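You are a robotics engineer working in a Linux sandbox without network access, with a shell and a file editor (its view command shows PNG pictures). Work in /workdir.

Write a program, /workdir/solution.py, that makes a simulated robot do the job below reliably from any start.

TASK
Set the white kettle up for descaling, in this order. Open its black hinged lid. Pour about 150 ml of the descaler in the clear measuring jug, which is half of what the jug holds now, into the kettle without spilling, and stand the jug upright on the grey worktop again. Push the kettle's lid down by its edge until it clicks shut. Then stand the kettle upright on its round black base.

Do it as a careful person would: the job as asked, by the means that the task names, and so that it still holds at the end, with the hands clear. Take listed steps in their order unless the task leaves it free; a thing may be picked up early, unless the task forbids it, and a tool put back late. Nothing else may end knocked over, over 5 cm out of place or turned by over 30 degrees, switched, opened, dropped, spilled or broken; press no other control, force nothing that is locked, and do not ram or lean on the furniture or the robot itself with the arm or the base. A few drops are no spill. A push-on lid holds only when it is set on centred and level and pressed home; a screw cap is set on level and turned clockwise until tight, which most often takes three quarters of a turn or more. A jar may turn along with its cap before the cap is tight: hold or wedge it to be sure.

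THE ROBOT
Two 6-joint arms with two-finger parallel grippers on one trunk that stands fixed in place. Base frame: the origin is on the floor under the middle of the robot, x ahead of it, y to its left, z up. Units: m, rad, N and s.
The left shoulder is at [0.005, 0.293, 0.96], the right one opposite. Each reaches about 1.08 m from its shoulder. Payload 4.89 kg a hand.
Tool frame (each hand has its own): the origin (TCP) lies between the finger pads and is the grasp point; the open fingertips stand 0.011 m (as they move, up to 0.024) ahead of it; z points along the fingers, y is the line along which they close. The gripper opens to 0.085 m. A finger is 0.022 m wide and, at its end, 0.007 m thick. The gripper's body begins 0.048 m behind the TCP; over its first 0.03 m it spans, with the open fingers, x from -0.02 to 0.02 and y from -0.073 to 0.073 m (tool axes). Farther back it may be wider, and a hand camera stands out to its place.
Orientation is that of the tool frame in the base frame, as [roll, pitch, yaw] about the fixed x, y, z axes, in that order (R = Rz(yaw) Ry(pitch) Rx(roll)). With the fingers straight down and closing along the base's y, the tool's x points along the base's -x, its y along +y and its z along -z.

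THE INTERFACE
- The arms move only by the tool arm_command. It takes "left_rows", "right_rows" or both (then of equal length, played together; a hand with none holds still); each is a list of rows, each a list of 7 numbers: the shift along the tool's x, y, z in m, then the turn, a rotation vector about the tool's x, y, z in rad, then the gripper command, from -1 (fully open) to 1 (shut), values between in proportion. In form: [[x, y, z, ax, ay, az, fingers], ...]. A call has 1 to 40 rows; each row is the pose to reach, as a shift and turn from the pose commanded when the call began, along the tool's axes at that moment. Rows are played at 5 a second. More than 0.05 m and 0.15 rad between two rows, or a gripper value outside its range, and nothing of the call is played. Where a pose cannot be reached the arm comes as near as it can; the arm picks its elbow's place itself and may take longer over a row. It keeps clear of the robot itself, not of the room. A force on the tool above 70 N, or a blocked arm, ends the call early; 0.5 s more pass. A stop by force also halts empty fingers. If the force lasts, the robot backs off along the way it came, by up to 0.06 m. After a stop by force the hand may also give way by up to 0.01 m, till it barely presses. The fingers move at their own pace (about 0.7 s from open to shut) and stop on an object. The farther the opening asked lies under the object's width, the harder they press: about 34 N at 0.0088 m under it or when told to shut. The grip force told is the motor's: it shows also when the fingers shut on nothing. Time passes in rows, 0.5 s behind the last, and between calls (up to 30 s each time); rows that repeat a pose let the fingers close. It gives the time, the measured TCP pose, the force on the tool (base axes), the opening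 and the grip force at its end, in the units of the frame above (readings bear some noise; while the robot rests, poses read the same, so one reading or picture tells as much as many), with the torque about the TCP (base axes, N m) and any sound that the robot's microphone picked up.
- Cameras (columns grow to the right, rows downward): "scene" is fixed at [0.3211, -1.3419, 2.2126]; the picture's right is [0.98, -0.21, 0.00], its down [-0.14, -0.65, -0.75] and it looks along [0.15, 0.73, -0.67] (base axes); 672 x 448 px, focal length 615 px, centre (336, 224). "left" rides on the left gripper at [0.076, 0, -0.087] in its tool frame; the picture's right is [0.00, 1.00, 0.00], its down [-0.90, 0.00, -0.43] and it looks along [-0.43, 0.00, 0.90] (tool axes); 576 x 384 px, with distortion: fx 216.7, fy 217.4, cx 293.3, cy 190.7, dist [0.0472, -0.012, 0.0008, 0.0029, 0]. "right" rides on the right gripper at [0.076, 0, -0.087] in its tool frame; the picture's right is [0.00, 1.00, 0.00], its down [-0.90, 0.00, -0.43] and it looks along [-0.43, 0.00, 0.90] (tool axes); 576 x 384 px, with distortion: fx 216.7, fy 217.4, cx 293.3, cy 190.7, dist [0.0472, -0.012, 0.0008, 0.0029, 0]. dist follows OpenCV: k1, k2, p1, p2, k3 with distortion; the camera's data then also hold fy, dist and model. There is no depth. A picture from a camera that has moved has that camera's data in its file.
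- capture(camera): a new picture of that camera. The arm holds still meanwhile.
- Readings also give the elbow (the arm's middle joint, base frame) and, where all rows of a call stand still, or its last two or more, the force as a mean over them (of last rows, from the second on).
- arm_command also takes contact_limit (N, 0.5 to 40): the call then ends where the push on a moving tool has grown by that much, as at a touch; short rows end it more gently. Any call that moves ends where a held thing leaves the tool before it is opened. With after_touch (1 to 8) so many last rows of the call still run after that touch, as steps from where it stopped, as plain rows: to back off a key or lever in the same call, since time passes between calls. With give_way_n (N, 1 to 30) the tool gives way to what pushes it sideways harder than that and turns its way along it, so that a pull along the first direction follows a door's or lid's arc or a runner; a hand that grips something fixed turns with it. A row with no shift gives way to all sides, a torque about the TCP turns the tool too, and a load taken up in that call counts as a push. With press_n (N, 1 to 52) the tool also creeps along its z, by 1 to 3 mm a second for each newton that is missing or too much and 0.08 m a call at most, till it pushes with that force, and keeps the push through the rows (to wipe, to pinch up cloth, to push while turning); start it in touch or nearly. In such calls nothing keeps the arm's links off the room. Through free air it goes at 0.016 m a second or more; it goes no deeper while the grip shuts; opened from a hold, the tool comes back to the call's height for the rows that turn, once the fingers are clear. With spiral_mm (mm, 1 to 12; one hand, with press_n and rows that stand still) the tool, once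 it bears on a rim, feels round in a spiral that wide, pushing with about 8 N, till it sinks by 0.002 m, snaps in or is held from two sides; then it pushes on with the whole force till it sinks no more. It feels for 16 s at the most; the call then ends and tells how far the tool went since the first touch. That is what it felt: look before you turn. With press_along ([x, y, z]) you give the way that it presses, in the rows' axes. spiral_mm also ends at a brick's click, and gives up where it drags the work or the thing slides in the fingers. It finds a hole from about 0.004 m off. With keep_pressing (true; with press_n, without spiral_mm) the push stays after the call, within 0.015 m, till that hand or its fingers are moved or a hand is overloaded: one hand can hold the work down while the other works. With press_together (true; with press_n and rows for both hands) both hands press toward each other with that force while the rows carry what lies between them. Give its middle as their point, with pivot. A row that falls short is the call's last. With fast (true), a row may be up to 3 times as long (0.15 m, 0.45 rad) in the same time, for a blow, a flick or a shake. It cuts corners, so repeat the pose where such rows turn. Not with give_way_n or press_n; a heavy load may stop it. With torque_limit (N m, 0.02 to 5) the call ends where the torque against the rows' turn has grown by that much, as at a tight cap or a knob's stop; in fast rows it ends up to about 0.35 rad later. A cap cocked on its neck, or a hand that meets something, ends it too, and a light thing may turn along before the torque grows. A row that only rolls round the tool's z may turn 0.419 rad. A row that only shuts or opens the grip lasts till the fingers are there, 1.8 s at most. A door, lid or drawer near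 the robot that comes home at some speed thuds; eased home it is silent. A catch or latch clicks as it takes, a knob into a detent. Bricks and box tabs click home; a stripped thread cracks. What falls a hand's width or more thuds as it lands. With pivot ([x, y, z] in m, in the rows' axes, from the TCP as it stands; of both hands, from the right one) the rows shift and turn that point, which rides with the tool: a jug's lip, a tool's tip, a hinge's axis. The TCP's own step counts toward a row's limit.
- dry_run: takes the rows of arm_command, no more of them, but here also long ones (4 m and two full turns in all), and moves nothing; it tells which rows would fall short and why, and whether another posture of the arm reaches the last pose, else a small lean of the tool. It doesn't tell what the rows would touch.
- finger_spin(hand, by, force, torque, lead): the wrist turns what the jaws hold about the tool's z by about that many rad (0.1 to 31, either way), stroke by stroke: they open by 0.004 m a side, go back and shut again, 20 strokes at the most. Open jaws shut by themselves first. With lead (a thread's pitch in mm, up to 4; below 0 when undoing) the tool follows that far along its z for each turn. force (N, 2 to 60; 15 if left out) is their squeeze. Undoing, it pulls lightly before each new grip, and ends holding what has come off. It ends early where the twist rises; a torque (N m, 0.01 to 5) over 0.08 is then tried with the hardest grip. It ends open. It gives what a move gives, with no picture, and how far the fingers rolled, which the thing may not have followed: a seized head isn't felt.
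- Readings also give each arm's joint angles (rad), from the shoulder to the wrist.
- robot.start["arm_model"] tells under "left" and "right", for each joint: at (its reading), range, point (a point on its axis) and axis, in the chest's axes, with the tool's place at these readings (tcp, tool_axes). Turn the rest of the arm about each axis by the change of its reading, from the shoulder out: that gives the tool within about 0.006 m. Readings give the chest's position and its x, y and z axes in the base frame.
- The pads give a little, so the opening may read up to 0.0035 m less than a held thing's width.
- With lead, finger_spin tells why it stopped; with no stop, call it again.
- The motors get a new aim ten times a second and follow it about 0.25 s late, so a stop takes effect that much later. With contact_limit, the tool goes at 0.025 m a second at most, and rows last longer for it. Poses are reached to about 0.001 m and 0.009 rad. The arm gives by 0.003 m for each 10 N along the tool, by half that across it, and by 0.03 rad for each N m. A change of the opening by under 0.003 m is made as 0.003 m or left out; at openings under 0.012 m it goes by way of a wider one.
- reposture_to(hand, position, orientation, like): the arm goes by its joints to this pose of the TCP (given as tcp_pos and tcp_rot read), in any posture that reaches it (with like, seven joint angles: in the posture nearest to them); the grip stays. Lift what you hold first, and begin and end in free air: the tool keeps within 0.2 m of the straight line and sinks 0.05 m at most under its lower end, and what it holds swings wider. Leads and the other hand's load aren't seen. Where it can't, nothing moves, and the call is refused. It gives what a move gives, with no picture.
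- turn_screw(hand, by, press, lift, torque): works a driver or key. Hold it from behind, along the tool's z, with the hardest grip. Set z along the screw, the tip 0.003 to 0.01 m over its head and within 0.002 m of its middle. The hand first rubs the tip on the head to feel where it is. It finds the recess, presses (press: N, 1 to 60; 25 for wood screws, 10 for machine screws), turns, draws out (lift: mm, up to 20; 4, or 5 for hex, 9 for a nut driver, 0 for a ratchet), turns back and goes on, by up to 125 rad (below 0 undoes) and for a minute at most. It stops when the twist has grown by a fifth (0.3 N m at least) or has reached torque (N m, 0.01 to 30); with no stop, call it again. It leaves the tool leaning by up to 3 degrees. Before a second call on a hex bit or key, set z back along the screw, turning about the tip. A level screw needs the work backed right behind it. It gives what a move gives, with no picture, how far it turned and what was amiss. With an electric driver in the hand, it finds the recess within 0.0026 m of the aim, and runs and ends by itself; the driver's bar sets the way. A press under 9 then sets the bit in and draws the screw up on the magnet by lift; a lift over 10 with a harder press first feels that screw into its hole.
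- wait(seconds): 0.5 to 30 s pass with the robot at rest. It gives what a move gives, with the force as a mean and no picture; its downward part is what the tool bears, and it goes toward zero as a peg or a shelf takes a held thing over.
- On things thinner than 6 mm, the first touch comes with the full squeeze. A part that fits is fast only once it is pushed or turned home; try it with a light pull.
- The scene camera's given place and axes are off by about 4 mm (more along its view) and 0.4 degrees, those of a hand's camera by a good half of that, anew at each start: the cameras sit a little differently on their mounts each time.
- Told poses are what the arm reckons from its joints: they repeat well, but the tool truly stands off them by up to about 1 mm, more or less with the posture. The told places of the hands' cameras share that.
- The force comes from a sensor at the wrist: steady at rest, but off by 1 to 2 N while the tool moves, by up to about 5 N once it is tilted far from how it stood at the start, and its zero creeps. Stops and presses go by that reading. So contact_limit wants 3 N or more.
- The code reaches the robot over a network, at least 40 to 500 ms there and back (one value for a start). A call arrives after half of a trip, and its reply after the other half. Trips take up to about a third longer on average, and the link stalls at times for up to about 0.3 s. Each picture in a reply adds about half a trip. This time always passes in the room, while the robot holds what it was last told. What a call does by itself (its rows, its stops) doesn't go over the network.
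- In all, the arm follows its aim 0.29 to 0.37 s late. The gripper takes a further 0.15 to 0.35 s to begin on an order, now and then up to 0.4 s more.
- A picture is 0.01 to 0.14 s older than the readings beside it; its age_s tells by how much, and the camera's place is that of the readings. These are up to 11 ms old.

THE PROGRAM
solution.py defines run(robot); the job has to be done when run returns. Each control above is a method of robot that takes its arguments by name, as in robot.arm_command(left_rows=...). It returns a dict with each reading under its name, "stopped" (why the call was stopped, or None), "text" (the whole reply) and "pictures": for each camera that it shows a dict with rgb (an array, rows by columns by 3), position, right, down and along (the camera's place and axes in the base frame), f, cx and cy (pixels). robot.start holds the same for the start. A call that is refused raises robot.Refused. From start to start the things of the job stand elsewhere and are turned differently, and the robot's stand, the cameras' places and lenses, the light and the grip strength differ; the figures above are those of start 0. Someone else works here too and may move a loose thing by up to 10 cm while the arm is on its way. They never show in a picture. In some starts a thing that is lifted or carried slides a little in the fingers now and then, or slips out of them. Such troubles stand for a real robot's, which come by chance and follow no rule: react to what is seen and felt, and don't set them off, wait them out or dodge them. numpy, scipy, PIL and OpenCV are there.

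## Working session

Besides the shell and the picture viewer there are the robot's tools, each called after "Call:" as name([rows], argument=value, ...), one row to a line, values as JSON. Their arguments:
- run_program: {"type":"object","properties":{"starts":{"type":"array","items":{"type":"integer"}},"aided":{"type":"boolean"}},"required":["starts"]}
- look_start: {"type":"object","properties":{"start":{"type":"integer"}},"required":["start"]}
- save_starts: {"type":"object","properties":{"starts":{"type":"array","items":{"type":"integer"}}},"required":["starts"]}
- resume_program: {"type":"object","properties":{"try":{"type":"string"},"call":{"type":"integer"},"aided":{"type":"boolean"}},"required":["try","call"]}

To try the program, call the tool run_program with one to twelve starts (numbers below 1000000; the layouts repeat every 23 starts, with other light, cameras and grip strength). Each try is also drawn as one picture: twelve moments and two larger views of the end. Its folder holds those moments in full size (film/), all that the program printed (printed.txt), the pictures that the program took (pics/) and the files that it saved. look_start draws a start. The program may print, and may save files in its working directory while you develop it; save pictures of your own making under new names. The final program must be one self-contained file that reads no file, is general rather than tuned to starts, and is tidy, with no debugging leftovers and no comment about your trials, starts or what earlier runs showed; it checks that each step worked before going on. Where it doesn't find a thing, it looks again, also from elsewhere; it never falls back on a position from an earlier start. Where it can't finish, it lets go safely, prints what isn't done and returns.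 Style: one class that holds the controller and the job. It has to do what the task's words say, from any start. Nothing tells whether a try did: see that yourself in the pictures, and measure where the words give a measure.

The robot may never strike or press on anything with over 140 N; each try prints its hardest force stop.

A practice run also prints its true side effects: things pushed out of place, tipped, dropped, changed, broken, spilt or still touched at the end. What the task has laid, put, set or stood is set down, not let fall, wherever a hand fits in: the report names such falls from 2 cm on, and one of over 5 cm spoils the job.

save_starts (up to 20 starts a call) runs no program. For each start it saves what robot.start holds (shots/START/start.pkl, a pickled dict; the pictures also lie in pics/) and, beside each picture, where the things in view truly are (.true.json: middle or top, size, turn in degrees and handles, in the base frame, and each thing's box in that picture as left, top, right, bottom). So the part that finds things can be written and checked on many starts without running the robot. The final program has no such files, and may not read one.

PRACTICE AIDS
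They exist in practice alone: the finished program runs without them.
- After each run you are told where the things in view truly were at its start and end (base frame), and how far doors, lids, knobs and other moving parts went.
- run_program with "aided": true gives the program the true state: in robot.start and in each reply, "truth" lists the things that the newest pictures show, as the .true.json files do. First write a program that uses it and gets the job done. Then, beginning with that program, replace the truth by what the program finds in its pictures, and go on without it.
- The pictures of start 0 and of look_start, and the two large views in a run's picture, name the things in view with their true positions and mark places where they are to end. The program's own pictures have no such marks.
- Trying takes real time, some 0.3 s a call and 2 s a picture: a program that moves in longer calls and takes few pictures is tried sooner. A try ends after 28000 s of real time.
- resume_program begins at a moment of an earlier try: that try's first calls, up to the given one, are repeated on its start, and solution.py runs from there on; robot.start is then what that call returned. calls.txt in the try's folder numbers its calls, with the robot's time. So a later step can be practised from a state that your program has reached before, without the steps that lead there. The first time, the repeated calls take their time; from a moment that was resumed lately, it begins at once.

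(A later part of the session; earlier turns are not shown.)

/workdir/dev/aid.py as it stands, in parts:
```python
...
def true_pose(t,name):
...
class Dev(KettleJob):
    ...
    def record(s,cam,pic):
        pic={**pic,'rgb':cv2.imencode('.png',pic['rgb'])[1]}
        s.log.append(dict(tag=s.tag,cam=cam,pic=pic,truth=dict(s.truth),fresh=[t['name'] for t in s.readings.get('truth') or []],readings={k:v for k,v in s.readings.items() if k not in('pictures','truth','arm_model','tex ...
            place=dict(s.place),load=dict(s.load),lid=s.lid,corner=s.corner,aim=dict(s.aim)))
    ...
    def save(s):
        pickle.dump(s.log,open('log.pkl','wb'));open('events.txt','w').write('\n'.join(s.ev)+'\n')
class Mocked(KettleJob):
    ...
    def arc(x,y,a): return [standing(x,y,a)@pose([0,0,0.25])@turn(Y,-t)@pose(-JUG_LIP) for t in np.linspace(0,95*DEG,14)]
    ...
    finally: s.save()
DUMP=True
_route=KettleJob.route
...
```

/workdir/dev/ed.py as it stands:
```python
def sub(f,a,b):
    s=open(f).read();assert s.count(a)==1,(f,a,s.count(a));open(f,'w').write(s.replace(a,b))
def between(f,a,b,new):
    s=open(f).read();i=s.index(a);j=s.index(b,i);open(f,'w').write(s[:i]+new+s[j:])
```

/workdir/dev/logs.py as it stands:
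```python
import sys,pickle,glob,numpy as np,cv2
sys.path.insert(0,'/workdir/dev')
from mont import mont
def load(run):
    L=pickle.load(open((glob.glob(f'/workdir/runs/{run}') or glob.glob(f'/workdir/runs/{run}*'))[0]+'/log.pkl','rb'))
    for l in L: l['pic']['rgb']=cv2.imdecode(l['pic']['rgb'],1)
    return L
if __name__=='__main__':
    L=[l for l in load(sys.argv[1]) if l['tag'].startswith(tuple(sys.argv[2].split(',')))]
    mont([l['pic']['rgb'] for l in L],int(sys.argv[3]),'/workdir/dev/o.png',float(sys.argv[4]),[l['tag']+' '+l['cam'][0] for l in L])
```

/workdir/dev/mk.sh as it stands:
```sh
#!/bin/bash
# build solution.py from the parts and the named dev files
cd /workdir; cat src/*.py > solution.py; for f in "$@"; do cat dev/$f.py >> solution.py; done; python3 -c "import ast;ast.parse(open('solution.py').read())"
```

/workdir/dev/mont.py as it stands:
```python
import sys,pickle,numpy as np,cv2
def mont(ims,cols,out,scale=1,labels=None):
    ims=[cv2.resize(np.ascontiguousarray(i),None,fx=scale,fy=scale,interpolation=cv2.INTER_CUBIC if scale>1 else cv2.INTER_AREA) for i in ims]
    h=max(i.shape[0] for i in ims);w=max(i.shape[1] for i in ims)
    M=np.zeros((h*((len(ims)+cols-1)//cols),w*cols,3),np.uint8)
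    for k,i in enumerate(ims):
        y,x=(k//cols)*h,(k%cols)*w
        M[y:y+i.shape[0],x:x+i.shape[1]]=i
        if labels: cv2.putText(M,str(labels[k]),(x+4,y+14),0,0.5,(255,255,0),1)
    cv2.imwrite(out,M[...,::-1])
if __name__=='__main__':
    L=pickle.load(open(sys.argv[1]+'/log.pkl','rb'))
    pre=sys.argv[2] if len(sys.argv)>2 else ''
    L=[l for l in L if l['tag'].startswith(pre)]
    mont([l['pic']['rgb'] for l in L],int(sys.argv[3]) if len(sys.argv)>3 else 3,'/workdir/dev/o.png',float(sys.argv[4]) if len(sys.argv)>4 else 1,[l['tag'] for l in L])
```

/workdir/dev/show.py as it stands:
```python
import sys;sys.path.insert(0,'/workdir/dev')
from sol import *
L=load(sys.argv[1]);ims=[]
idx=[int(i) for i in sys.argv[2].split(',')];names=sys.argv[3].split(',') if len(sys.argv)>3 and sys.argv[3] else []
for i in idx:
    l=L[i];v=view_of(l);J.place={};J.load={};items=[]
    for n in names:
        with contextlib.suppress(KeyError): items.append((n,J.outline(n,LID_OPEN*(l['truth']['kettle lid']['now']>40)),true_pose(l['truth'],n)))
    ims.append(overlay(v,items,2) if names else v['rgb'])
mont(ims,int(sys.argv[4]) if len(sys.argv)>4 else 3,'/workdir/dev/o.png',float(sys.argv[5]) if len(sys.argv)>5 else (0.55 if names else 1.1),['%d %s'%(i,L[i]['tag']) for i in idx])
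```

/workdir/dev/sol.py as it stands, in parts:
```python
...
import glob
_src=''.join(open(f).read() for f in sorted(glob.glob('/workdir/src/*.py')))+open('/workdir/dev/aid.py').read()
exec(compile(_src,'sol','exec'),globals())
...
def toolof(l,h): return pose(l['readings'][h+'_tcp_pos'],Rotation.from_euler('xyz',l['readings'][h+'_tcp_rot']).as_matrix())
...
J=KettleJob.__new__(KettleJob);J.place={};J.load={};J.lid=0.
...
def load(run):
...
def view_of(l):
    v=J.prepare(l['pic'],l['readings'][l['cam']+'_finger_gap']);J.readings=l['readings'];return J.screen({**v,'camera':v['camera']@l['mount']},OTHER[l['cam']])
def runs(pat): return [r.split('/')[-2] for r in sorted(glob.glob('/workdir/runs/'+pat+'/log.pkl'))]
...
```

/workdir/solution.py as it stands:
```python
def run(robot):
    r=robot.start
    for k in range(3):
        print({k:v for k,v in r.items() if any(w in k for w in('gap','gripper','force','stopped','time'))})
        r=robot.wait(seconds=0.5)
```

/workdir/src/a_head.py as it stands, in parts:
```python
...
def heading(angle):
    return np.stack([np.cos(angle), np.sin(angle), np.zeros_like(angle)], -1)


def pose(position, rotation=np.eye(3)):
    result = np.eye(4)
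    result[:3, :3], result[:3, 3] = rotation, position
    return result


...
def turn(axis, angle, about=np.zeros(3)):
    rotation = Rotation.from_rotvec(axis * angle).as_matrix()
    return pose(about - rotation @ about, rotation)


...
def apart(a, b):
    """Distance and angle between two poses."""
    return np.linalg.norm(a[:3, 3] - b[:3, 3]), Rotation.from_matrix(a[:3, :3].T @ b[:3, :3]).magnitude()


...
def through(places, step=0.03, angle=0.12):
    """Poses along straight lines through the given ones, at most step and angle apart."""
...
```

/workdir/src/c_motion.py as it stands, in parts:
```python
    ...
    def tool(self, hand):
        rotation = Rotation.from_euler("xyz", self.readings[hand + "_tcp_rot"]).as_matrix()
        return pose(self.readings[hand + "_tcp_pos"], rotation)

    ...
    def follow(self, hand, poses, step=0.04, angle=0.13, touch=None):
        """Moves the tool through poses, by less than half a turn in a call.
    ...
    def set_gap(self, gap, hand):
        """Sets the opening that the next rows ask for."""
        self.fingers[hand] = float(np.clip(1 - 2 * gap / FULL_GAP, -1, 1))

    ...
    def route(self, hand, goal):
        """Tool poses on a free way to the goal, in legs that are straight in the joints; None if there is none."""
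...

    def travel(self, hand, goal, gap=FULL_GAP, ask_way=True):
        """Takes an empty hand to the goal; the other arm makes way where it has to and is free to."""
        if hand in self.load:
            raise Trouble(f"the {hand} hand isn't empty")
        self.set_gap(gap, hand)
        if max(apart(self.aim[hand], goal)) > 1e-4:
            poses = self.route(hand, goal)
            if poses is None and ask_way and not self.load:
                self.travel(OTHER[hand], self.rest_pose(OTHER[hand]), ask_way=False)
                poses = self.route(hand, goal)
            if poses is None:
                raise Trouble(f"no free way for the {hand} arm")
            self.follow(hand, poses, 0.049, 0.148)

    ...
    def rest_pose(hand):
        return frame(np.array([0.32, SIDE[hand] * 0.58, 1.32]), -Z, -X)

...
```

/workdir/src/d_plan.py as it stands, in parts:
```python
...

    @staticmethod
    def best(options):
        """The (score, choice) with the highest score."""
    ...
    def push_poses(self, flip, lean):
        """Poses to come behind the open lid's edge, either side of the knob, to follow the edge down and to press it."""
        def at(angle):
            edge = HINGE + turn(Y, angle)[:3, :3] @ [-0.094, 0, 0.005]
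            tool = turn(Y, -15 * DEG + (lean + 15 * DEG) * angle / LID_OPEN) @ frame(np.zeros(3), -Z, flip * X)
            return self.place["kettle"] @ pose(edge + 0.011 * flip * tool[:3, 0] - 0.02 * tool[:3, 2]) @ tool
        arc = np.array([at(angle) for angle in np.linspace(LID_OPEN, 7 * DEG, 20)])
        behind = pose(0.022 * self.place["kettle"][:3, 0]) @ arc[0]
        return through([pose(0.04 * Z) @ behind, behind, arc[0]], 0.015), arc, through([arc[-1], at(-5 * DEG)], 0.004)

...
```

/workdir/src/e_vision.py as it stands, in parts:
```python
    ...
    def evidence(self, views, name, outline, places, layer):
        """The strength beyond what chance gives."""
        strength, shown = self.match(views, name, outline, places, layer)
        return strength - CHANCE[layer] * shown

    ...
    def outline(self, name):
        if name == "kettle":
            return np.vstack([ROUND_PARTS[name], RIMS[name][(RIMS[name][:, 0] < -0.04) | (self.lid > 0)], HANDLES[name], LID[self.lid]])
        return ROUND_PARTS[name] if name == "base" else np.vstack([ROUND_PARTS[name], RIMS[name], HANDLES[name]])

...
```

```bash
cd /workdir && cat > /tmp/ta.py <<'EOF'
import sys;sys.path.insert(0,'/workdir/dev')
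from sol import *
for run in sys.argv[1:]:
    L=__import__('logs').load(run);print(run);last=None
    for i,l in enumerate(L[3:],3):
        t=l['tag'].split('/');t='/'.join(t[:2])
        if t==last and i<len(L)-1 and L[i+1]['tag']==l['tag']: continue
        last=t
        print(' ',i,'%-28s'%t,*['%s %4.1f %.1f'%(h[0],apart(l['aim'][h],toolof(l,h))[0]*1000,apart(l['aim'][h],toolof(l,h))[1]/DEG) for h in HANDS],(l['readings'].get('stopped') or '')[:150])
EOF
python3 /tmp/ta.py 041_start47 041_start55; grep -rhs "as much as was asked" runs/0[01]*/printed.txt | sort | uniq -c | sort -rn | head -3 | cut -c1-500
```

```text
041_start47
  3 survey/look                  r  0.4 0.3 l  0.8 0.2 
  6 survey/look                  r  0.7 0.0 l  0.5 0.4 
  7 take/reach_for               r  0.7 0.2 l  0.4 0.1 
  8 inspect/look                 r  1.2 0.2 l  0.8 0.1 
  9 inspect/look                 r  0.9 0.4 l  0.6 0.1 
  10 take/reach_for               r  0.3 0.3 l  0.5 0.1 
  11 pour/check_hold              r  0.4 0.4 l  0.6 0.1 
  12 pour/check_kettle            r  0.5 0.4 l  0.4 0.2 
  13 pour/check_hold              r  0.2 0.7 l  0.2 0.1 
  14 pour/check_kettle            r  0.2 0.7 l  0.2 0.1 
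  15 pour/check_hold              r  0.6 0.5 l  0.2 0.1 
  16 pour/check_kettle            r  0.6 0.5 l  0.2 0.1 
  17 pour/check_hold              r  0.6 0.3 l  0.1 0.1 
  18 gauge/check_hold             r  0.7 0.3 l  0.2 0.1 
  19 gauge/check_hold             r  0.5 0.3 l  0.3 0.1 
  20 meter/check_kettle           r  0.5 0.3 l  0.3 0.1 
  21 meter/check_hold             r  0.4 0.1 l  0.2 0.1 
  22 meter/check_hold             r  0.3 0.3 l  0.2 0.1 
  23 gauge/check_hold             r  0.4 0.2 l  0.2 0.1 
  24 gauge/check_hold             r  0.2 0.2 l  0.2 0.1 
  25 meter/check_kettle           r  0.2 0.2 l  0.2 0.1 
  26 meter/check_hold             r  0.5 0.3 l  0.2 0.1 
  27 meter/check_hold             r  0.6 0.4 l  0.2 0.1 
  28 gauge/check_hold             r  0.3 0.3 l  0.2 0.1 
  29 gauge/check_hold             r  0.6 0.1 l  0.1 0.1 
  30 pour/put_jug_back            r  0.6 0.1 l  0.2 0.1 
  31 pour/put_jug_back            r  0.7 0.6 l  0.2 0.1 
  32 inspect/look                 r  0.5 0.2 l  1.0 0.3 
  33 shut_lid/reach_for           r  1.2 0.3 l  1.1 0.3 
  34 inspect/look                 r  3.7 1.5 l  1.3 0.3 
  35 take/reach_for               r  3.5 1.5 l  1.0 0.3 
  36 seat_kettle/follow_kettle    r  4.0 1.7 l  1.1 0.3 
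  47 seat_kettle/follow_kettle    r  1.7 1.3 l  1.2 0.3 
  48 take/reach_for               r 11.0 1.2 l  2.4 0.3 
041_start55
  3 survey/look                  r  0.6 0.3 l  0.7 0.1 
  5 survey/look                  r  1.1 0.1 l  0.1 0.2 
  6 take/reach_for               r  0.3 0.3 l  0.2 0.2 
  7 inspect/look                 r  0.1 0.1 l  0.3 0.2 
  8 take/reach_for               r  0.5 0.2 l  0.3 0.2 
  9 inspect/look                 r  0.3 0.2 l  0.3 0.2 
  10 inspect/look                 r  0.9 0.2 l  0.3 0.2 
  11 take/reach_for               r  0.8 0.3 l  0.4 0.2 
  12 pour/check_hold              r  0.6 0.2 l  0.2 0.2 
  13 pour/check_kettle            r  0.6 0.3 l  0.6 0.1 
  14 pour/check_hold              r  0.9 0.5 l  0.4 0.1 
  15 pour/check_kettle            r  0.9 0.5 l  0.4 0.1 
  16 pour/check_hold              r  0.6 0.5 l  0.3 0.1 
  17 pour/check_kettle            r  0.6 0.5 l  0.3 0.1 
  18 pour/check_hold              r  0.6 0.3 l  0.2 0.1 
  19 gauge/check_hold             r  0.4 0.4 l  0.2 0.1 
  20 gauge/check_hold             r  0.5 0.3 l  0.1 0.1 
  21 meter/check_kettle           r  0.5 0.3 l  0.1 0.1 
  22 meter/check_hold             r  0.6 0.2 l  0.3 0.1 
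  23 meter/check_hold             r  0.5 0.3 l  0.3 0.1 
  24 gauge/check_hold             r  0.5 0.2 l  0.3 0.1 
  25 gauge/check_hold             r  0.5 0.3 l  0.4 0.1 
  26 meter/check_kettle           r  0.5 0.3 l  0.4 0.1 
  27 meter/check_hold             r  0.5 0.3 l  0.3 0.1 
  28 meter/check_hold             r  0.3 0.1 l  0.3 0.1 
  29 gauge/check_hold             r  0.9 0.3 l  0.3 0.1 
  30 gauge/check_hold             r  0.6 0.3 l  0.2 0.1 
  31 pour/put_jug_back            r  0.5 0.3 l  0.3 0.1 
  32 pour/put_jug_back            r  0.6 0.4 l  0.3 0.1 
  33 inspect/look                 r  1.0 0.3 l  1.4 0.2 
  34 shut_lid/reach_for           r  1.0 0.1 l  1.4 0.2 
  35 inspect/look                 r  3.0 1.5 l  1.1 0.3 
  36 take/reach_for               r  3.2 1.4 l  1.2 0.2 
  37 seat_kettle/follow_kettle    r  3.7 1.4 l  2.0 0.3 
  48 seat_kettle/follow_kettle    r  1.8 1.4 l  1.6 0.3 
  49 take/reach_for               r 10.3 1.3 l  4.2 0.2 
      5 STOP stopped in row 6 (left hand): the force on the tool changed by as much as was asked; the commanded pose now lies on the row's line, as far along as the tool got
      3 STOP stopped in row 7 (left hand): the force on the tool changed by as much as was asked; the commanded pose now lies on the row's line, as far along as the tool got
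      2 STOP stopped in row 5 (left hand): the force on the tool changed by as much as was asked; the commanded pose now lies on the row's line, as far along as the tool got
```

```bash
cd /workdir && cat > /tmp/e.py <<'EOF'
import sys;sys.path.insert(0,'/workdir/dev')
from ed import *
between('src/c_motion.py','    def travel(self','    @staticmethod\n    def rest_pose','''    def is_at(self, hand, place):
        distance, twist = apart(self.tool(hand), place)
        return distance < 0.002 and twist < 0.01

    def retake_aim(self, hand):
        """After a stop the commanded pose is known only roughly; in free air the measured one tells it."""
        if not self.is_at(hand, self.aim[hand]):
            self.aim[hand] = self.tool(hand)

    def travel(self, hand, goal, gap=FULL_GAP, ask_way=True):
        """Takes an empty hand to the goal; the other arm makes way where it has to and is free to."""
        if hand in self.load:
            raise Trouble(f"the {hand} hand isn't empty")
        self.set_gap(gap, hand)
        self.retake_aim(hand)
        if not self.is_at(hand, goal):
            poses = self.route(hand, goal)
            if poses is None and ask_way and not self.load:
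                self.travel(OTHER[hand], self.rest_pose(OTHER[hand]), ask_way=False)
                poses = self.route(hand, goal)
            if poses is None:
                raise Trouble(f"no free way for the {hand} arm")
            self.follow(hand, poses, 0.049, 0.148)
            self.retake_aim(hand)

''')
sub('src/d_plan.py','''        return through([pose(0.04 * Z) @ behind, behind, arc[0]], 0.015), arc, through([arc[-1], at(-5 * DEG)], 0.004)''',
'''        home = pose(at(-5 * DEG)[:3, 3], arc[-1][:3, :3])
        return through([pose(0.04 * Z) @ behind, behind, arc[0]], 0.015), arc, through([arc[-1], home], 0.004)''')
sub('dev/aid.py','DUMP=True','DUMP=False')
EOF
python3 /tmp/e.py && dev/mk.sh aid && python3 dev/mock.py 3 7
cat > /tmp/tm.py <<'EOF'
import sys;sys.path.insert(0,'/workdir/dev')
from sol import *
for run in runs('0[124]*'):
    try: L=__import__('logs').load(run)
    except Exception as e: continue
    for n in ('measuring jug','kettle','kettle base','crumpled cloth','washing-up liquid'):
        prev=None
        for i,l in enumerate(L):
            t=l['truth'].get(n)
            if not t or 'load' not in l: continue
            p=np.array(t.get('centre') or t['top'])[:2]
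            if prev is not None and np.linalg.norm(p-prev)>0.015 and not l['load'] and not pl['load'] and not ('take' in pl['tag'] and 'inspect' in l['tag']): print(run,n,i,pl['tag'],'->',l['tag'],(p-prev).round(3))
            prev=p;pl=l
EOF
python3 /tmp/tm.py | head -30
```

```text
3: slide4 routeX1.0 W Poured 150 ml of 300 ml.
W Done.
  sim 222 calls 93 cpu 4.1
7: slide4 slide1 W Poured 150 ml of 300 ml.
slide1 W Done.
  sim 288 calls 113 cpu 16.1
019_start0 kettle 7 reach_for/snap/snap -> look/snap/snap [-0.025  0.043]
019_start6 kettle 7 reach_for/snap/snap -> look/snap/snap [-0.013 -0.026]
026_start7 kettle base 11 <module>/run/snap -> <module>/run/snap [ 0.011 -0.018]
```

```bash
cd /workdir && sed -n 8,12p runs/041_start50/events.txt | cut -c1-140; python3 dev/show.py 041_start50 9 "" 1 1.3
```

```text
   59 fit take/reach_for 8 kettle q0.40/94 mv [0 1 1|0.1 -0.1 0.3] err [-2 -2 1|0.1 -0.1 0.9]
   82 fit inspect/look 9 kettle q0.45/150 mv [0 0 3|0.2 0.0 -0.1] err [-2 -4 3|0.2 0.0 0.9]
   82 lid 0 q0.15/26 82.0
   82 RECOVER
   99 search survey/look 12 base q0.70/125 err [-1 -3 0|0.0 0.0 -46.8]
```

View /workdir/dev/o.png

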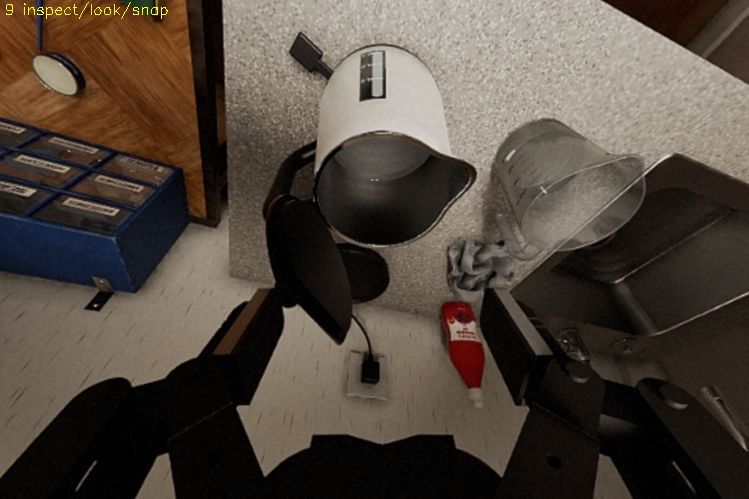

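```bash
cd /workdir && cat > dev/x8.py <<'EOF'
class Shifted(Dev):
    """practice only: the believed places are put off, as they are when someone has moved a thing"""
    def shift(s,name,key):
        s.__dict__.setdefault('done',set());s.__dict__.setdefault('rng',np.random.default_rng(int(abs(s.place['jug'][0,3])*1e5)))
        if key in s.done: return
        s.done.add(key)
        for k in range(50):
            d=heading(s.rng.uniform(0,6.28))*s.rng.uniform(0.02,0.1);p=s.place[name][:3,3]+d
            if all(np.linalg.norm((p-s.place[o][:3,3])[:2])>0.21 for o in s.place if o!=name) and p[0]<s.corner[0]+0.52: break
        s.place[name]=pose(d)@s.place[name]@turn(Z,s.rng.uniform(-.3,.3));print('shift',key,(d*1000).round()[:2],'at %.0f'%s.readings['time']);s.say('SHIFT',key)
    def reach_for(s,hand,name,way,gap):
        import sys;f=sys._getframe(1);key=f.f_back.f_code.co_name if f.f_code.co_name=='take' else f.f_code.co_name
        if key!='make_easy': s.shift(name,key)
        super().reach_for(hand,name,way,gap)
    def watch(s,hand,*a):
        super().watch(hand,*a);n=s.load[hand][0];s.shift('kettle' if n=='jug' else 'base','watch '+n)
def run(robot):
    s=Shifted(robot)
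    for c,p in robot.start['pictures'].items(): s.tag='start';s.record(c,p)
    try: s.run()
    finally: s.save()
EOF
dev/mk.sh aid x8
```

```text
(no output)
```

Call:
run_program(starts=[69,70,74,77,81,88], aided=true)

```text
start 69: the program ran to its end; ended at 496 s after 189 calls; force stops 0; side effects: none; picture: runs/043_start69/film.png
truly, at the start (base frame, m): kettle lid middle [0.527, -0.05, 1.109], turned to -0.0 degrees (shut 0.0, open 82.0); measuring jug middle [0.464, 0.215, 0.982], turned 87.0 degrees; kettle middle [0.535, -0.077, 1.008], turned -73.0 degrees; sink unit worktop top [0.649, -0.025, 0.91], turned -90.0 degrees; kettle base top [0.818, -0.075, 0.927], turned -155.0 degrees; kettle switch middle [0.45, -0.128, 0.932], turned to -0.0 degrees (shut 0.0, open 14.0)
truly, at the end (base frame, m): kettle lid middle [0.818, -0.078, 1.125], turned to -0.0 degrees (shut 0.0, open 82.0); measuring jug middle [0.474, 0.209, 0.982], turned 36.0 degrees; kettle middle [0.814, -0.106, 1.024], turned -97.0 degrees; sink unit worktop top [0.649, -0.025, 0.91], turned -90.0 degrees
truly, parts that move: kettle lid turns from 0 (shut) to 82 (open) degrees: -0 at the start, -0 to 82 on the way, -0 at the end; kettle switch turns from 0 (shut) to 14 (open) degrees: -0 at the start, -0 to -0 on the way, 0 at the end; top sink unit drawer slides from 0 (shut) to 475 (open) mm: 0 at the start, 0 to 0 on the way, 0 at the end; tap spout turns from 0 (shut) to 60 (open) degrees: 0 at the start, 0 to 0 on the way, 0 at the end; tap lever turns from 0 (shut) to 40 (open) degrees: -0 at the start, -0 to -0 on the way, -0 at the end; top left spares cabinet drawer slides from 0 (shut) to 117 (open) mm: 0 at the start, 0 to 0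 on the way, 0 at the end; middle left spares cabinet drawer slides from 0 (shut) to 117 (open) mm: 0 at the start, 0 to 0 on the way, 0 at the end; bottom left spares cabinet drawer slides from 0 (shut) to 117 (open) mm: 0 at the start, 0 to 0 on the way, 0 at the end
shift open_lid [  0. -70.] at 58
Trouble at 68 s: the kettle isn't where it was.
shift pour [-70.  45.] at 140
Trouble at 144 s: the jug isn't where it was.
shift watch jug [-10. -50.] at 200
Poured 154 ml of 302 ml.
shift shut_lid [ -6. -52.] at 301
Trouble at 310 s: the kettle isn't where it was.
shift seat_kettle [-69. -61.] at 374
Trouble at 387 s: the right arm didn't get there: it fell short.
shift watch kettle [-20. -11.] at 438
Done.

start 70: the program ran to its end; ended at 382 s after 178 calls; force stops 0; side effects: none; picture: runs/043_start70/film.png
truly, at the start (base frame, m): kettle lid middle [0.431, -0.151, 1.109], turned to -0.0 degrees (shut 0.0, open 82.0); measuring jug middle [0.41, 0.133, 0.982], turned -71.0 degrees; kettle middle [0.457, -0.162, 1.008], turned -22.0 degrees; sink unit worktop top [0.649, -0.075, 0.91], turned -90.0 degrees; kettle base top [0.734, -0.204, 0.927], turned -100.0 degrees; kettle switch middle [0.444, -0.26, 0.932], turned to -0.0 degrees (shut 0.0, open 14.0)
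truly, at the end (base frame, m): kettle lid middle [0.737, -0.202, 1.125], turned to -0.0 degrees (shut 0.0, open 82.0); measuring jug middle [0.411, 0.135, 0.982], turned -69.0 degrees; kettle middle [0.749, -0.227, 1.024], turned -64.0 degrees; sink unit worktop top [0.649, -0.075, 0.91], turned -90.0 degrees
truly, parts that move: kettle lid turns from 0 (shut) to 82 (open) degrees: -0 at the start, -0 to 81.9 on the way, -0 at the end; kettle switch turns from 0 (shut) to 14 (open) degrees: -0 at the start, -0 to -0 on the way, 0 at the end; top sink unit drawer slides from 0 (shut) to 475 (open) mm: 0 at the start, 0 to 0 on the way, 0 at the end; top left spares cabinet drawer slides from 0 (shut) to 117 (open) mm: 0 at the start, 0 to 0 on the way, 0 at the end; middle left spares cabinet drawer slides from 0 (shut) to 117 (open) mm: 0 at the start, 0 to 0 on the way, 0 at the end; tap spout turns from 0 (shut) to 60 (open) degrees: 0 at the start, 0 to 0 on the way, 0 at the end; bottom left spares cabinet drawer slides from 0 (shut) to 117 (open) mm: 0 at the start, 0 to 0 on the way, 0 at the end; top middle spares cabinet drawer slides from 0 (shut) to 117 (open) mm: 0 at the start, 0 to 0 on the way, 0 at the end
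shift open_lid [ 9. 28.] at 20
shift pour [-25. -56.] at 57
Trouble at 64 s: the jug isn't where it was.
shift watch jug [-58.  64.] at 108
Trouble at 108 s: the kettle isn't where it was.
Poured 154 ml of 314 ml.
shift shut_lid [ 5. 26.] at 263
shift seat_kettle [93. 28.] at 283
Trouble at 291 s: the kettle isn't where it was.
shift watch kettle [ 9. 18.] at 334
Done.

start 74: the program ran to its end; ended at 384 s after 168 calls; force stops 0; side effects: none; picture: runs/043_start74/film.png
truly, at the start (base frame, m): kettle lid middle [0.508, -0.227, 1.109], turned to -0.0 degrees (shut 0.0, open 82.0); measuring jug middle [0.479, 0.065, 0.982], turned 110.0 degrees; kettle middle [0.48, -0.231, 1.008], turned -171.0 degrees; sink unit worktop top [0.649, -0.075, 0.91], turned -90.0 degrees; kettle base top [0.829, -0.128, 0.927], turned -62.0 degrees; kettle switch middle [0.441, -0.139, 0.932], turned to -0.0 degrees (shut 0.0, open 14.0)
truly, at the end (base frame, m): kettle lid middle [0.83, -0.127, 1.125], turned to -0.0 degrees (shut 0.0, open 82.0); measuring jug middle [0.48, 0.064, 0.982], turned 109.0 degrees; kettle middle [0.818, -0.152, 1.024], turned -115.0 degrees; sink unit worktop top [0.649, -0.075, 0.91], turned -90.0 degrees
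truly, parts that move: kettle lid turns from 0 (shut) to 82 (open) degrees: -0 at the start, -0 to 82 on the way, -0 at the end; kettle switch turns from 0 (shut) to 14 (open) degrees: -0 at the start, -0 to -0 on the way, 0 at the end; top sink unit drawer slides from 0 (shut) to 475 (open) mm: 0 at the start, 0 to 0 on the way, 0 at the end; top left spares cabinet drawer slides from 0 (shut) to 117 (open) mm: 0 at the start, 0 to 0 on the way, 0 at the end; middle left spares cabinet drawer slides from 0 (shut) to 117 (open) mm: 0 at the start, 0 to 0 on the way, 0 at the end; tap spout turns from 0 (shut) to 60 (open) degrees: 0 at the start, 0 to 0 on the way, 0 at the end; tap lever turns from 0 (shut) to 40 (open) degrees: -0 at the start, -0 to -0 on the way, -0 at the end; bottom left spares cabinet drawer slides from 0 (shut) to 117 (open) mm: 0 at the start, 0 to 0 on the way, 0 at the end
shift open_lid [ -0. -99.] at 21
Trouble at 31 s: the kettle isn't where it was.
shift pour [-24.   1.] at 92
shift watch jug [22. 40.] at 109
Poured 154 ml of 298 ml.
shift shut_lid [-24. -13.] at 197
shift seat_kettle [79. 23.] at 218
Trouble at 222 s: the kettle isn't where it was.
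Trouble at 286 s: the right arm didn't get there: it fell short.
shift watch kettle [18. 34.] at 334
Done.

start 77: the program ran to its end; ended at 617 s after 266 calls; force stops 0; side effects: none; picture: runs/043_start77/film.png
truly, at the start (base frame, m): kettle lid middle [0.481, -0.108, 1.109], turned to -0.0 degrees (shut 0.0, open 82.0); measuring jug middle [0.547, 0.115, 0.982], turned 96.0 degrees; kettle middle [0.458, -0.122, 1.008], turned -147.0 degrees; sink unit worktop top [0.649, -0.025, 0.91], turned -90.0 degrees; kettle base top [0.802, -0.14, 0.927], turned -84.0 degrees; kettle switch middle [0.385, -0.054, 0.932], turned to -0.0 degrees (shut 0.0, open 14.0)
truly, at the end (base frame, m): kettle lid middle [0.803, -0.142, 1.125], turned to -0.0 degrees (shut 0.0, open 82.0); measuring jug middle [0.593, 0.099, 0.982], turned 79.0 degrees; kettle middle [0.794, -0.168, 1.024], turned -108.0 degrees; sink unit worktop top [0.649, -0.025, 0.91], turned -90.0 degrees
truly, parts that move: kettle lid turns from 0 (shut) to 82 (open) degrees: -0 at the start, -0 to 82 on the way, -0 at the end; kettle switch turns from 0 (shut) to 14 (open) degrees: -0 at the start, -0 to -0 on the way, 0 at the end; top sink unit drawer slides from 0 (shut) to 475 (open) mm: 0 at the start, 0 to 0 on the way, 0 at the end; tap spout turns from 0 (shut) to 60 (open) degrees: 0 at the start, 0 to 0 on the way, 0 at the end; tap lever turns from 0 (shut) to 40 (open) degrees: -0 at the start, -0 to -0 on the way, -0 at the end; top left spares cabinet drawer slides from 0 (shut) to 117 (open) mm: 0 at the start, 0 to 0 on the way, 0 at the end; middle left spares cabinet drawer slides from 0 (shut) to 117 (open) mm: 0 at the start, 0 to 0 on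 the way, 0 at the end; bottom left spares cabinet drawer slides from 0 (shut) to 117 (open) mm: 0 at the start, 0 to 0 on the way, 0 at the end
shift open_lid [-48. -52.] at 52
Trouble at 60 s: the kettle isn't where it was.
shift pour [-34.  81.] at 118
Trouble at 121 s: the jug isn't where it was.
Trouble at 188 s: the grip on the jug isn't right.
Trouble at 231 s: the grip on the jug isn't right.
shift watch jug [-20. -88.] at 320
Trouble at 320 s: the kettle isn't where it was.
Poured 152 ml of 298 ml.
shift shut_lid [ -7. -44.] at 461
Trouble at 470 s: the kettle isn't where it was.
shift seat_kettle [-12. -18.] at 546
shift watch kettle [-25.  20.] at 569
Done.

start 81: the program ran to its end; ended at 468 s after 209 calls; force stops 0; side effects: none; picture: runs/043_start81/film.png
truly, at the start (base frame, m): kettle lid middle [0.547, -0.055, 1.109], turned to -0.0 degrees (shut 0.0, open 82.0); measuring jug middle [0.451, 0.16, 0.982], turned 154.0 degrees; kettle middle [0.52, -0.051, 1.008], turned 172.0 degrees; sink unit worktop top [0.649, -0.025, 0.91], turned -90.0 degrees; kettle base top [0.828, -0.115, 0.927], turned 158.0 degrees
truly, at the end (base frame, m): kettle lid middle [0.83, -0.12, 1.125], turned to -0.0 degrees (shut 0.0, open 82.0); measuring jug middle [0.45, 0.161, 0.982], turned 154.0 degrees; kettle middle [0.821, -0.146, 1.024], turned -108.0 degrees; sink unit worktop top [0.649, -0.025, 0.91], turned -90.0 degrees
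truly, parts that move: kettle lid turns from 0 (shut) to 82 (open) degrees: -0 at the start, -0 to 82 on the way, -0 at the end; kettle switch turns from 0 (shut) to 14 (open) degrees: -0 at the start, -0 to -0 on the way, 0 at the end; top sink unit drawer slides from 0 (shut) to 475 (open) mm: 0 at the start, 0 to 0 on the way, 0 at the end; second sink unit drawer slides from 0 (shut) to 475 (open) mm: 0 at the start, 0 to 0 on the way, 0 at the end; tap spout turns from 0 (shut) to 60 (open) degrees: 0 at the start, 0 to 0 on the way, 0 at the end; tap lever turns from 0 (shut) to 40 (open) degrees: -0 at the start, -0 to -0 on the way, -0 at the end; top left spares cabinet drawer slides from 0 (shut) to 117 (open) mm: 0 at the start, 0 to 0 on the way, 0 at the end; middle left spares cabinet drawer slides from 0 (shut) to 117 (open) mm: 0 at the start, 0 to 0 on the way, 0 at the end
shift open_lid [-29. -58.] at 51
Trouble at 58 s: the kettle isn't where it was.
shift pour [50. 25.] at 121
Trouble at 123 s: the jug isn't where it was.
shift watch jug [  6. -41.] at 168
Poured 154 ml of 298 ml.
shift shut_lid [-64.  -6.] at 248
Trouble at 256 s: the kettle isn't where it was.
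shift seat_kettle [-50. -75.] at 302
Trouble at 312 s: the right arm didn't get there: it fell short.
shift watch kettle [-26.  85.] at 358
Trouble at 360 s: the base isn't where it was.
Trouble at 379 s: the right arm didn't get there: it fell short.
Done.

start 88: the program ran to its end; ended at 454 s after 180 calls; force stops 0; side effects: none; picture: runs/043_start88/film.png
truly, at the start (base frame, m): kettle lid middle [0.478, -0.213, 1.109], turned to -0.0 degrees (shut 0.0, open 82.0); measuring jug middle [0.479, 0.042, 0.982], turned 56.0 degrees; kettle middle [0.463, -0.237, 1.008], turned -121.0 degrees; sink unit worktop top [0.649, -0.075, 0.91], turned -90.0 degrees; kettle base top [0.817, -0.23, 0.927], turned 137.0 degrees; kettle switch middle [0.368, -0.208, 0.932], turned to -0.0 degrees (shut 0.0, open 14.0)
truly, at the end (base frame, m): kettle lid middle [0.816, -0.233, 1.125], turned to -0.0 degrees (shut 0.0, open 82.0); measuring jug middle [0.478, 0.038, 0.982], turned 53.0 degrees; kettle middle [0.79, -0.222, 1.024], turned 157.0 degrees; sink unit worktop top [0.649, -0.075, 0.91], turned -90.0 degrees
truly, parts that move: kettle lid turns from 0 (shut) to 82 (open) degrees: -0 at the start, -0 to 81.8 on the way, -0 at the end; kettle switch turns from 0 (shut) to 14 (open) degrees: -0 at the start, -0 to -0 on the way, 0 at the end; top sink unit drawer slides from 0 (shut) to 475 (open) mm: 0 at the start, 0 to 0 on the way, 0 at the end; second sink unit drawer slides from 0 (shut) to 475 (open) mm: 0 at the start, 0 to 0 on the way, 0 at the end; tap spout turns from 0 (shut) to 60 (open) degrees: 0 at the start, 0 to 0 on the way, 0 at the end; top left spares cabinet drawer slides from 0 (shut) to 117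 (open) mm: 0 at the start, 0 to 0 on the way, 0 at the end; middle left spares cabinet drawer slides from 0 (shut) to 117 (open) mm: 0 at the start, 0 to 0 on the way, 0 at the end; bottom left spares cabinet drawer slides from 0 (shut) to 117 (open) mm: 0 at the start, 0 to 0 on the way, 0 at the end
shift open_lid [38.  4.] at 23
shift pour [38.  0.] at 69
Trouble at 72 s: the jug isn't where it was.
shift watch jug [-57.   5.] at 128
Trouble at 128 s: the kettle isn't where it was.
Poured 152 ml of 300 ml.
shift shut_lid [  7. -36.] at 311
Trouble at 318 s: the kettle isn't where it was.
shift seat_kettle [ -7. -25.] at 371
shift watch kettle [  3. -27.] at 393
Done.
```

```bash
cd /workdir; grep -h -A12 FOLLOW runs/043_start74/events.txt | cut -c1-420; grep -h FOLLOW runs/043_start69/events.txt runs/043_start81/events.txt | cut -c1-330;  sed -n '/SHIFT pour/,/SHIFT watch jug/p' runs/043_start77/events.txt | grep -v "search.*\(base\|kettle\)\| lid " | cut -c1-140
```

```text
  286 FOLLOW the right arm didn't get there: it fell short right from [[ 0.64  0.33  1.12  1.3   2.25 -0.54]] to [[ 0.44  0.13  2.49  3.67  2.39 -2.29]] at [ 0.39 -0.24  0.    2.12  2.83  2.56 -1.85] other [-1.01 -0.38  1.4   1.01  1.57 -1.01] 'time: 285.7\nleft_tcp_pos: [0.3205, 0.5799, 1.3201]\nleft_tcp_rot: [-3.141, 0.004, 3.134]\nleft_contact_force: [0.4, 0.1, 0.0]\nleft_moment: [-0.02, 0.04, -0.01]\nleft_finger_
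 [[ 0.61  0.26  1.24  1.49  2.29 -0.7 ]
 [ 0.58  0.19  1.37  1.68  2.33 -0.86]
 [ 0.55  0.12  1.5   1.87  2.37 -1.03]
 [ 0.52  0.05  1.62  2.06  2.41 -1.19]
 [ 0.49 -0.03  1.75  2.26  2.44 -1.36]
 [ 0.46 -0.1   1.87  2.45  2.48 -1.52]
 [ 0.42 -0.17  2.    2.64  2.52 -1.69]
 [ 0.39 -0.24  2.13  2.83  2.56 -1.85]
 [ 0.36 -0.31  2.25  3.02  2.6  -2.02]
 [ 0.38 -0.24  2.29  3.13  2.56 -2.06]
 [ 0.39 -0.17  2.33  3.24  2.53 -2.11]
 [ 0.4  -0.09  2.37  3.34  2.49 -2.15]
  387 FOLLOW the right arm didn't get there: it fell short right from [[ 0.69 -0.13  1.63  1.97  1.71  1.7 ]] to [[ 0.05 -0.15  2.79  3.83  1.12 -2.86]] at [ 0.04 -0.16  0.    2.79  3.87  1.11 -2.83] other [-1.01 -0.38  1.4   1.01  1.57 -1.01] 'time: 387.3\nleft_tcp_pos: [0.3197, 0.5806, 1.3191]\nleft_tcp_rot: [-3.135, 0.0, 3.13
  312 FOLLOW the right arm didn't get there: it fell short right from [[ 0.65 -0.02  1.5   1.8   1.94  2.26]] to [[ 0.82  0.    2.5   3.1   2.71 -1.76]] at [ 0.85 -0.06  0.    2.49  3.02  2.67 -1.68] other [-1.   -0.38  1.39  1.01  1.57 -1.  ] 'time: 312.4\nleft_tcp_pos: [0.3206, 0.5806, 1.3205]\nleft_tcp_rot: [-3.138, -0.002, 3
  379 FOLLOW the right arm didn't get there: it fell short right from [[ 0.76  0.19  2.35  3.41  2.57 -2.15]] to [[ 0.94  0.04  2.35  3.03  2.69 -1.88]] at [ 0.85  0.12  0.    2.36  3.27  2.63 -2.04] other [-1.01 -0.38  1.39  1.01  1.57 -1.01] 'time: 379.1\nleft_tcp_pos: [0.3206, 0.5812, 1.3208]\nleft_tcp_rot: [-3.14, 0.0, 3.142
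  381 FOLLOW the right arm didn't get there: it fell short right from [[ 0.85  0.12  2.36  3.27  2.63 -2.05]] to [[ 0.35 -0.54  1.85  1.89  1.58 -2.4 ]] at [ 0.85  0.11  0.    2.36  3.25  2.63 -2.04] other [-1.01 -0.38  1.39  1.01  1.57 -1.01] 'time: 380.7\nleft_tcp_pos: [0.3206, 0.5812, 1.3208]\nleft_tcp_rot: [-3.14, 0.0, 3.142
  118 SHIFT pour
  121 NOFIT reach_for/reach_for 15 jug q0.16/78 mv [0 -6 1|0.0 -0.0 -5.5] err [87 18 1|0.0 -0.0 -0.7]
  121 search reach_for/reach_for 15 jug q0.54/76 err [2 0 0|0.0 0.0 1.0]
  121 RECOVER
  138 search survey/look 18 jug q0.32/246 err [1 -1 0|-0.0 -0.0 -163.7]
  147 fit reach_for/reach_for 19 kettle q0.50/97 mv [-1 2 2|0.1 -0.0 -1.2] err [-4 2 2|0.1 -0.0 -0.8]
  171 fit inspect/look 20 kettle q0.44/152 mv [1 4 1|0.0 0.0 -1.0] err [-1 3 1|0.0 0.0 -1.8]
  178 fit inspect/look 21 jug q0.39/94 mv [0 0 2|0.0 0.0 -1.9] err [1 0 2|0.0 -0.1 -165.6]
  180 fit reach_for/reach_for 22 jug q0.41/77 mv [0 0 0|0.1 0.1 -2.2] err [1 -1 0|0.2 -0.1 -167.9]
  188 RECOVER
  209 search survey/look 25 jug q0.35/277 err [1 -1 0|0.0 0.0 -81.2]
  217 fit inspect/look 26 jug q0.50/95 mv [-1 2 3|0.1 0.0 0.6] err [3 1 3|0.1 -0.0 -80.5]
  224 fit reach_for/reach_for 27 jug q0.51/76 mv [0 -3 0|-0.1 0.0 9.0] err [0 0 0|-0.1 0.1 -71.5]
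  231 RECOVER
  254 search survey/look 30 jug q0.41/286 err [-1 -1 0|0.0 0.0 1.4]
  273 fit reach_for/reach_for 31 kettle q0.50/98 mv [-3 -2 2|0.0 -0.0 1.1] err [-3 -3 2|0.0 -0.0 0.6]
  297 fit inspect/look 32 kettle q0.41/147 mv [0 6 1|-0.1 -0.0 -1.1] err [-3 4 1|-0.1 -0.0 -0.5]
  306 fit inspect/look 33 jug q0.51/95 mv [1 2 0|-0.0 -0.0 -1.3] err [0 0 0|-0.0 -0.0 0.1]
  308 fit reach_for/reach_for 34 jug q0.49/78 mv [0 0 -1|0.0 0.1 0.2] err [-1 0 -1|0.0 0.1 0.3]
  316 fit pour/check_hold 35 jug* q0.60/52 mv [-3 0 2|0.1 1.8 2.1] err [0 0 1|0.1 0.1 1.4] gap51.7/26
  320 SHIFT watch jug
```

```bash
cd /workdir && python3 dev/show.py 043_start77 16,17,18,21,22,26 "" 3 0.8
```

```text
(no output)
```

View /workdir/dev/o.png

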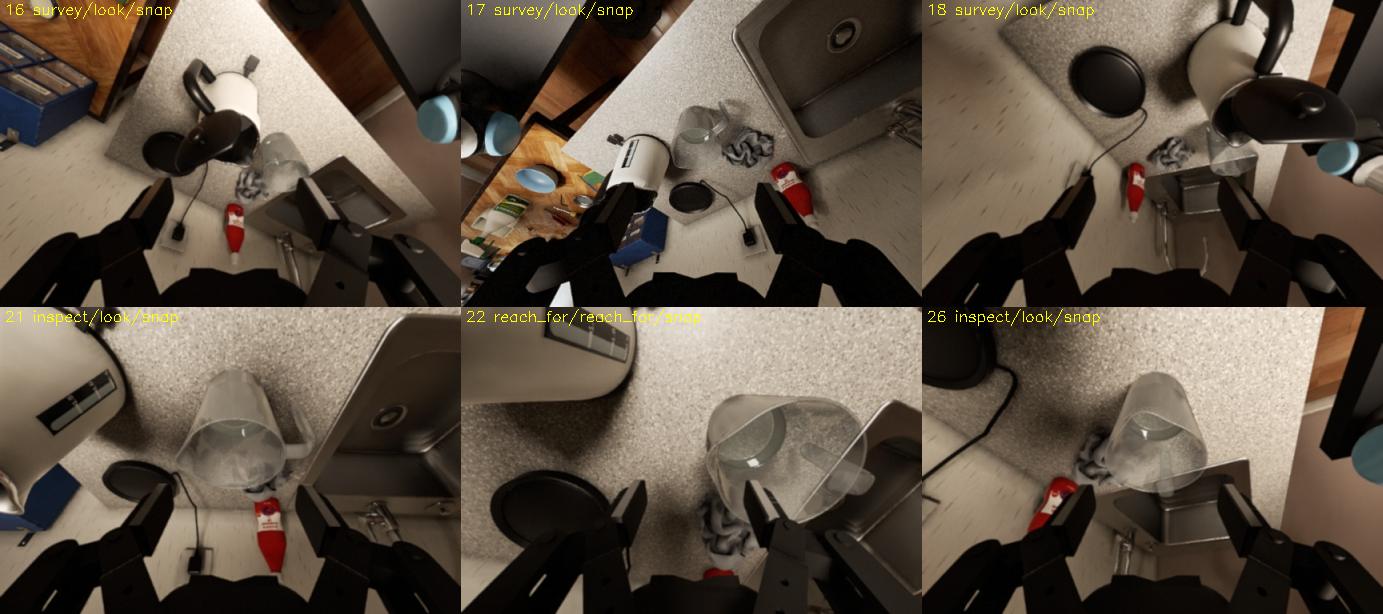

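```bash
cd /workdir && cat > /tmp/ty.py <<'EOF'
import sys;sys.path.insert(0,'/workdir/dev')
from sol import *
turns=np.array([turn(Z,a*DEG) for a in range(0,360,6)])
for run in runs('04[013]*')[int(sys.argv[1])::2]:
    L=load(run);out=[]
    ev=[l.split() for l in open('/workdir/runs/%s/events.txt'%run)]
    for e in ev:
        if len(e)>5 and e[1]=='fit' and e[4]=='jug':
            l=L[int(e[3])];v=[view_of(l)];T=true_pose(l['truth'],'jug');J.place=dict(l['place']);J.load={};J.lid=l['lid'];ol=J.outline('jug')
            P=J.fit(v,'jug',ol,T,0.1*Z,np.array(STANDING_SPREAD)*.5,100);good=J.evidence(v,'jug',ol,P[None],'sharp')[0]
            sc=J.evidence(v,'jug',ol,P@turns,'wide');sc2=sc.copy();sc2[:4]=sc2[-3:]=-99
            ks=[k for k in np.argsort(-sc2) if sc2[k]>=sc[k-1] and sc2[k]>=sc[(k+1)%60]][:2]
            bad=max(J.evidence(v,'jug',ol,J.fit(v,'jug',ol,P@turns[k],0.1*Z,np.array(STANDING_SPREAD)*.7,100)[None],'sharp')[0] for k in ks)
            out.append('%s %.0f:%+.1f(%+.1f)'%(e[2][0],good,good-bad,sc[[0,1,-1]].max()-sc2.max()))
    print(run,' '.join(out),flush=True)
EOF
(python3 /tmp/ty.py 0 > /tmp/o1.txt 2>&1 & python3 /tmp/ty.py 1 > /tmp/o2.txt 2>&1; wait); cat /tmp/o1.txt /tmp/o2.txt; grep -h "search survey.* jug" runs/04[013]*/events.txt | awk '{print $6, $NF}' | tr '\n' ' '
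```

```text
040_start10 i 37:+4.4(+7.3) t 39:+10.8(+10.3) i 37:+6.2(+8.5) t 37:+10.0(+9.6) i 35:+2.2(+6.2)
040_start18 i 43:+10.7(+10.6) t 38:+10.2(+8.6) i 39:+9.5(+10.6)
040_start20 i 38:+9.2(+14.7) t 32:+7.7(+7.7) i 38:+8.5(+13.5)
040_start22 i 38:+6.0(+10.2) t 32:+6.7(+7.2) i 39:+5.6(+10.0)
041_start46 i 44:+11.4(+12.2) t 33:+6.9(+10.2) i 38:+5.5(+7.7) t 41:+8.9(+12.0)
041_start48 i 43:+10.0(+12.3) t 40:+9.4(+10.5) i 43:+9.3(+12.0) t 40:+10.5(+10.4) i 42:+8.8(+10.8) t 38:+9.5(+8.9)
041_start50 i 43:+8.5(+11.4) t 43:+11.3(+12.5) i 45:+10.4(+12.3) t 42:+11.1(+12.5)
041_start52 i 40:+6.9(+11.3) t 41:+8.0(+8.9) i 41:+8.5(+12.0) t 41:+8.4(+9.2)
041_start55 i 43:+9.6(+11.8) t 42:+11.3(+10.9) i 43:+11.3(+11.2) t 41:+10.5(+10.6)
041_start60 i 34:+7.6(+11.4) t 32:+7.2(+9.5) i 34:+6.0(+11.1) t 31:+6.4(+8.1)
043_start69 i 41:+11.5(+12.5) i 42:+12.2(+12.8) r 33:+7.8(+9.4) i 39:+8.5(+9.7)
043_start74 i 41:+9.0(+8.3) r 37:+8.3(+9.2) i 41:+7.5(+9.1)
043_start81 i 43:+8.1(+10.0) i 42:+6.4(+9.2) r 40:+10.4(+11.7) i 43:+5.9(+9.8)
040_start12 i 42:+5.9(+9.7) t 40:+11.2(+10.1) i 42:+5.7(+9.5)
040_start19 i 37:+6.0(+9.7) t 36:+7.1(+8.3) i 36:+7.2(+10.5)
040_start21 i 33:+4.7(+7.1) t 37:+4.6(+5.9) i 34:+5.2(+8.9)
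040_start8 i 42:+8.4(+12.3) t 32:+6.6(+10.1) i 40:+10.3(+11.9)
041_start47 i 39:+6.5(+12.6) t 39:+10.1(+9.9) i 40:+8.3(+12.0) t 38:+10.1(+11.2)
041_start49 i 34:+7.0(+11.4) t 34:+10.1(+8.9) i 34:+7.0(+12.2) t 32:+8.5(+6.9)
041_start51 i 43:+9.3(+9.1) t 34:+6.8(+8.3) i 42:+8.0(+9.2) t 34:+8.2(+8.4)
041_start53 i 40:+6.2(+11.7) t 35:+6.1(+6.1) i 42:+8.3(+13.8) t 37:+9.1(+8.6) i 44:+9.0(+10.6) t 36:+7.1(+7.1)
041_start57 i 42:+10.7(+13.3) t 34:+8.3(+9.1) i 43:+10.2(+12.0) t 33:+9.5(+8.5)
041_start61 i 34:+6.0(+9.2) t 38:+10.6(+10.0) i 36:+6.7(+10.8) t 39:+10.5(+8.6)
043_start70 i 42:+11.0(+15.0) i 39:+8.9(+11.3) r 36:+8.6(+8.9) i 39:+6.9(+11.6) r 36:+8.6(+7.8) i 39:+8.4(+11.2)
043_start77 i 38:+7.1(+10.8) i 37:+10.4(+13.3) r 34:+7.4(+8.9) i 37:-0.1(+3.7) r 39:+8.0(+9.8) i 39:+10.9(+12.3) r 30:+2.9(+8.4) i 38:+9.6(+12.7) r 30:+4.3(+7.9) i 38:+11.1(+12.2)
043_start88 i 40:+5.1(+10.3) i 38:+7.3(+10.0) r 36:+7.2(+7.8) i 41:+10.8(+12.0) r 36:+6.3(+7.2) i 40:+7.5(+11.0)
q0.45/273 -1.4] q0.42/240 -1.1] q0.44/262 1.1] q0.45/300 0.7] q0.45/272 0.1] q0.52/265 -0.5] q0.41/245 -0.3] q0.52/311 1.4] q0.44/288 -0.0] q0.49/273 0.2] q0.39/316 0.0] q0.50/299 -1.2] q0.56/268 -1.6] q0.43/274 -0.6] q0.43/289 -0.3] q0.40/258 -0.2] q0.47/284 0.2] q0.46/265 -1.3] q0.47/271 0.0] q0.48/206 1.6] q0.49/287 -0.1] q0.46/295 0.4] q0.47/293 0.6] q0.43/277 -0.9] q0.50/273 0.5] q0.41/215 0.7] q0.43/164 0.4] q0.46/149 -1.2] q0.38/169 -1.8] q0.36/264 1.5] q0.38/260 -0.5] q0.37/268 -0.8] q0.42/290 -1.8] q0.44/286 -0.1] q0.42/283 0.4] q0.42/294 -0.1] q0.44/262 -0.1] q0.32/288 1.0] q0.43/263 0.1] q0.32/246 -163.7] q0.35/277 -81.2] q0.41/286 1.4] q0.34/264 -2.7] q0.34/258 5.7] q0.38/262 0.8] q0.37/272 -0.1] q0.47/186 0.7] q0.39/214 -0.4] q0.37/210 2.3] q0.43/259 1.1] q0.45/265 -0.6] q0.45/301 -0.5] q0.45/300 -1.5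] q0.47/301 -0.7] 
```

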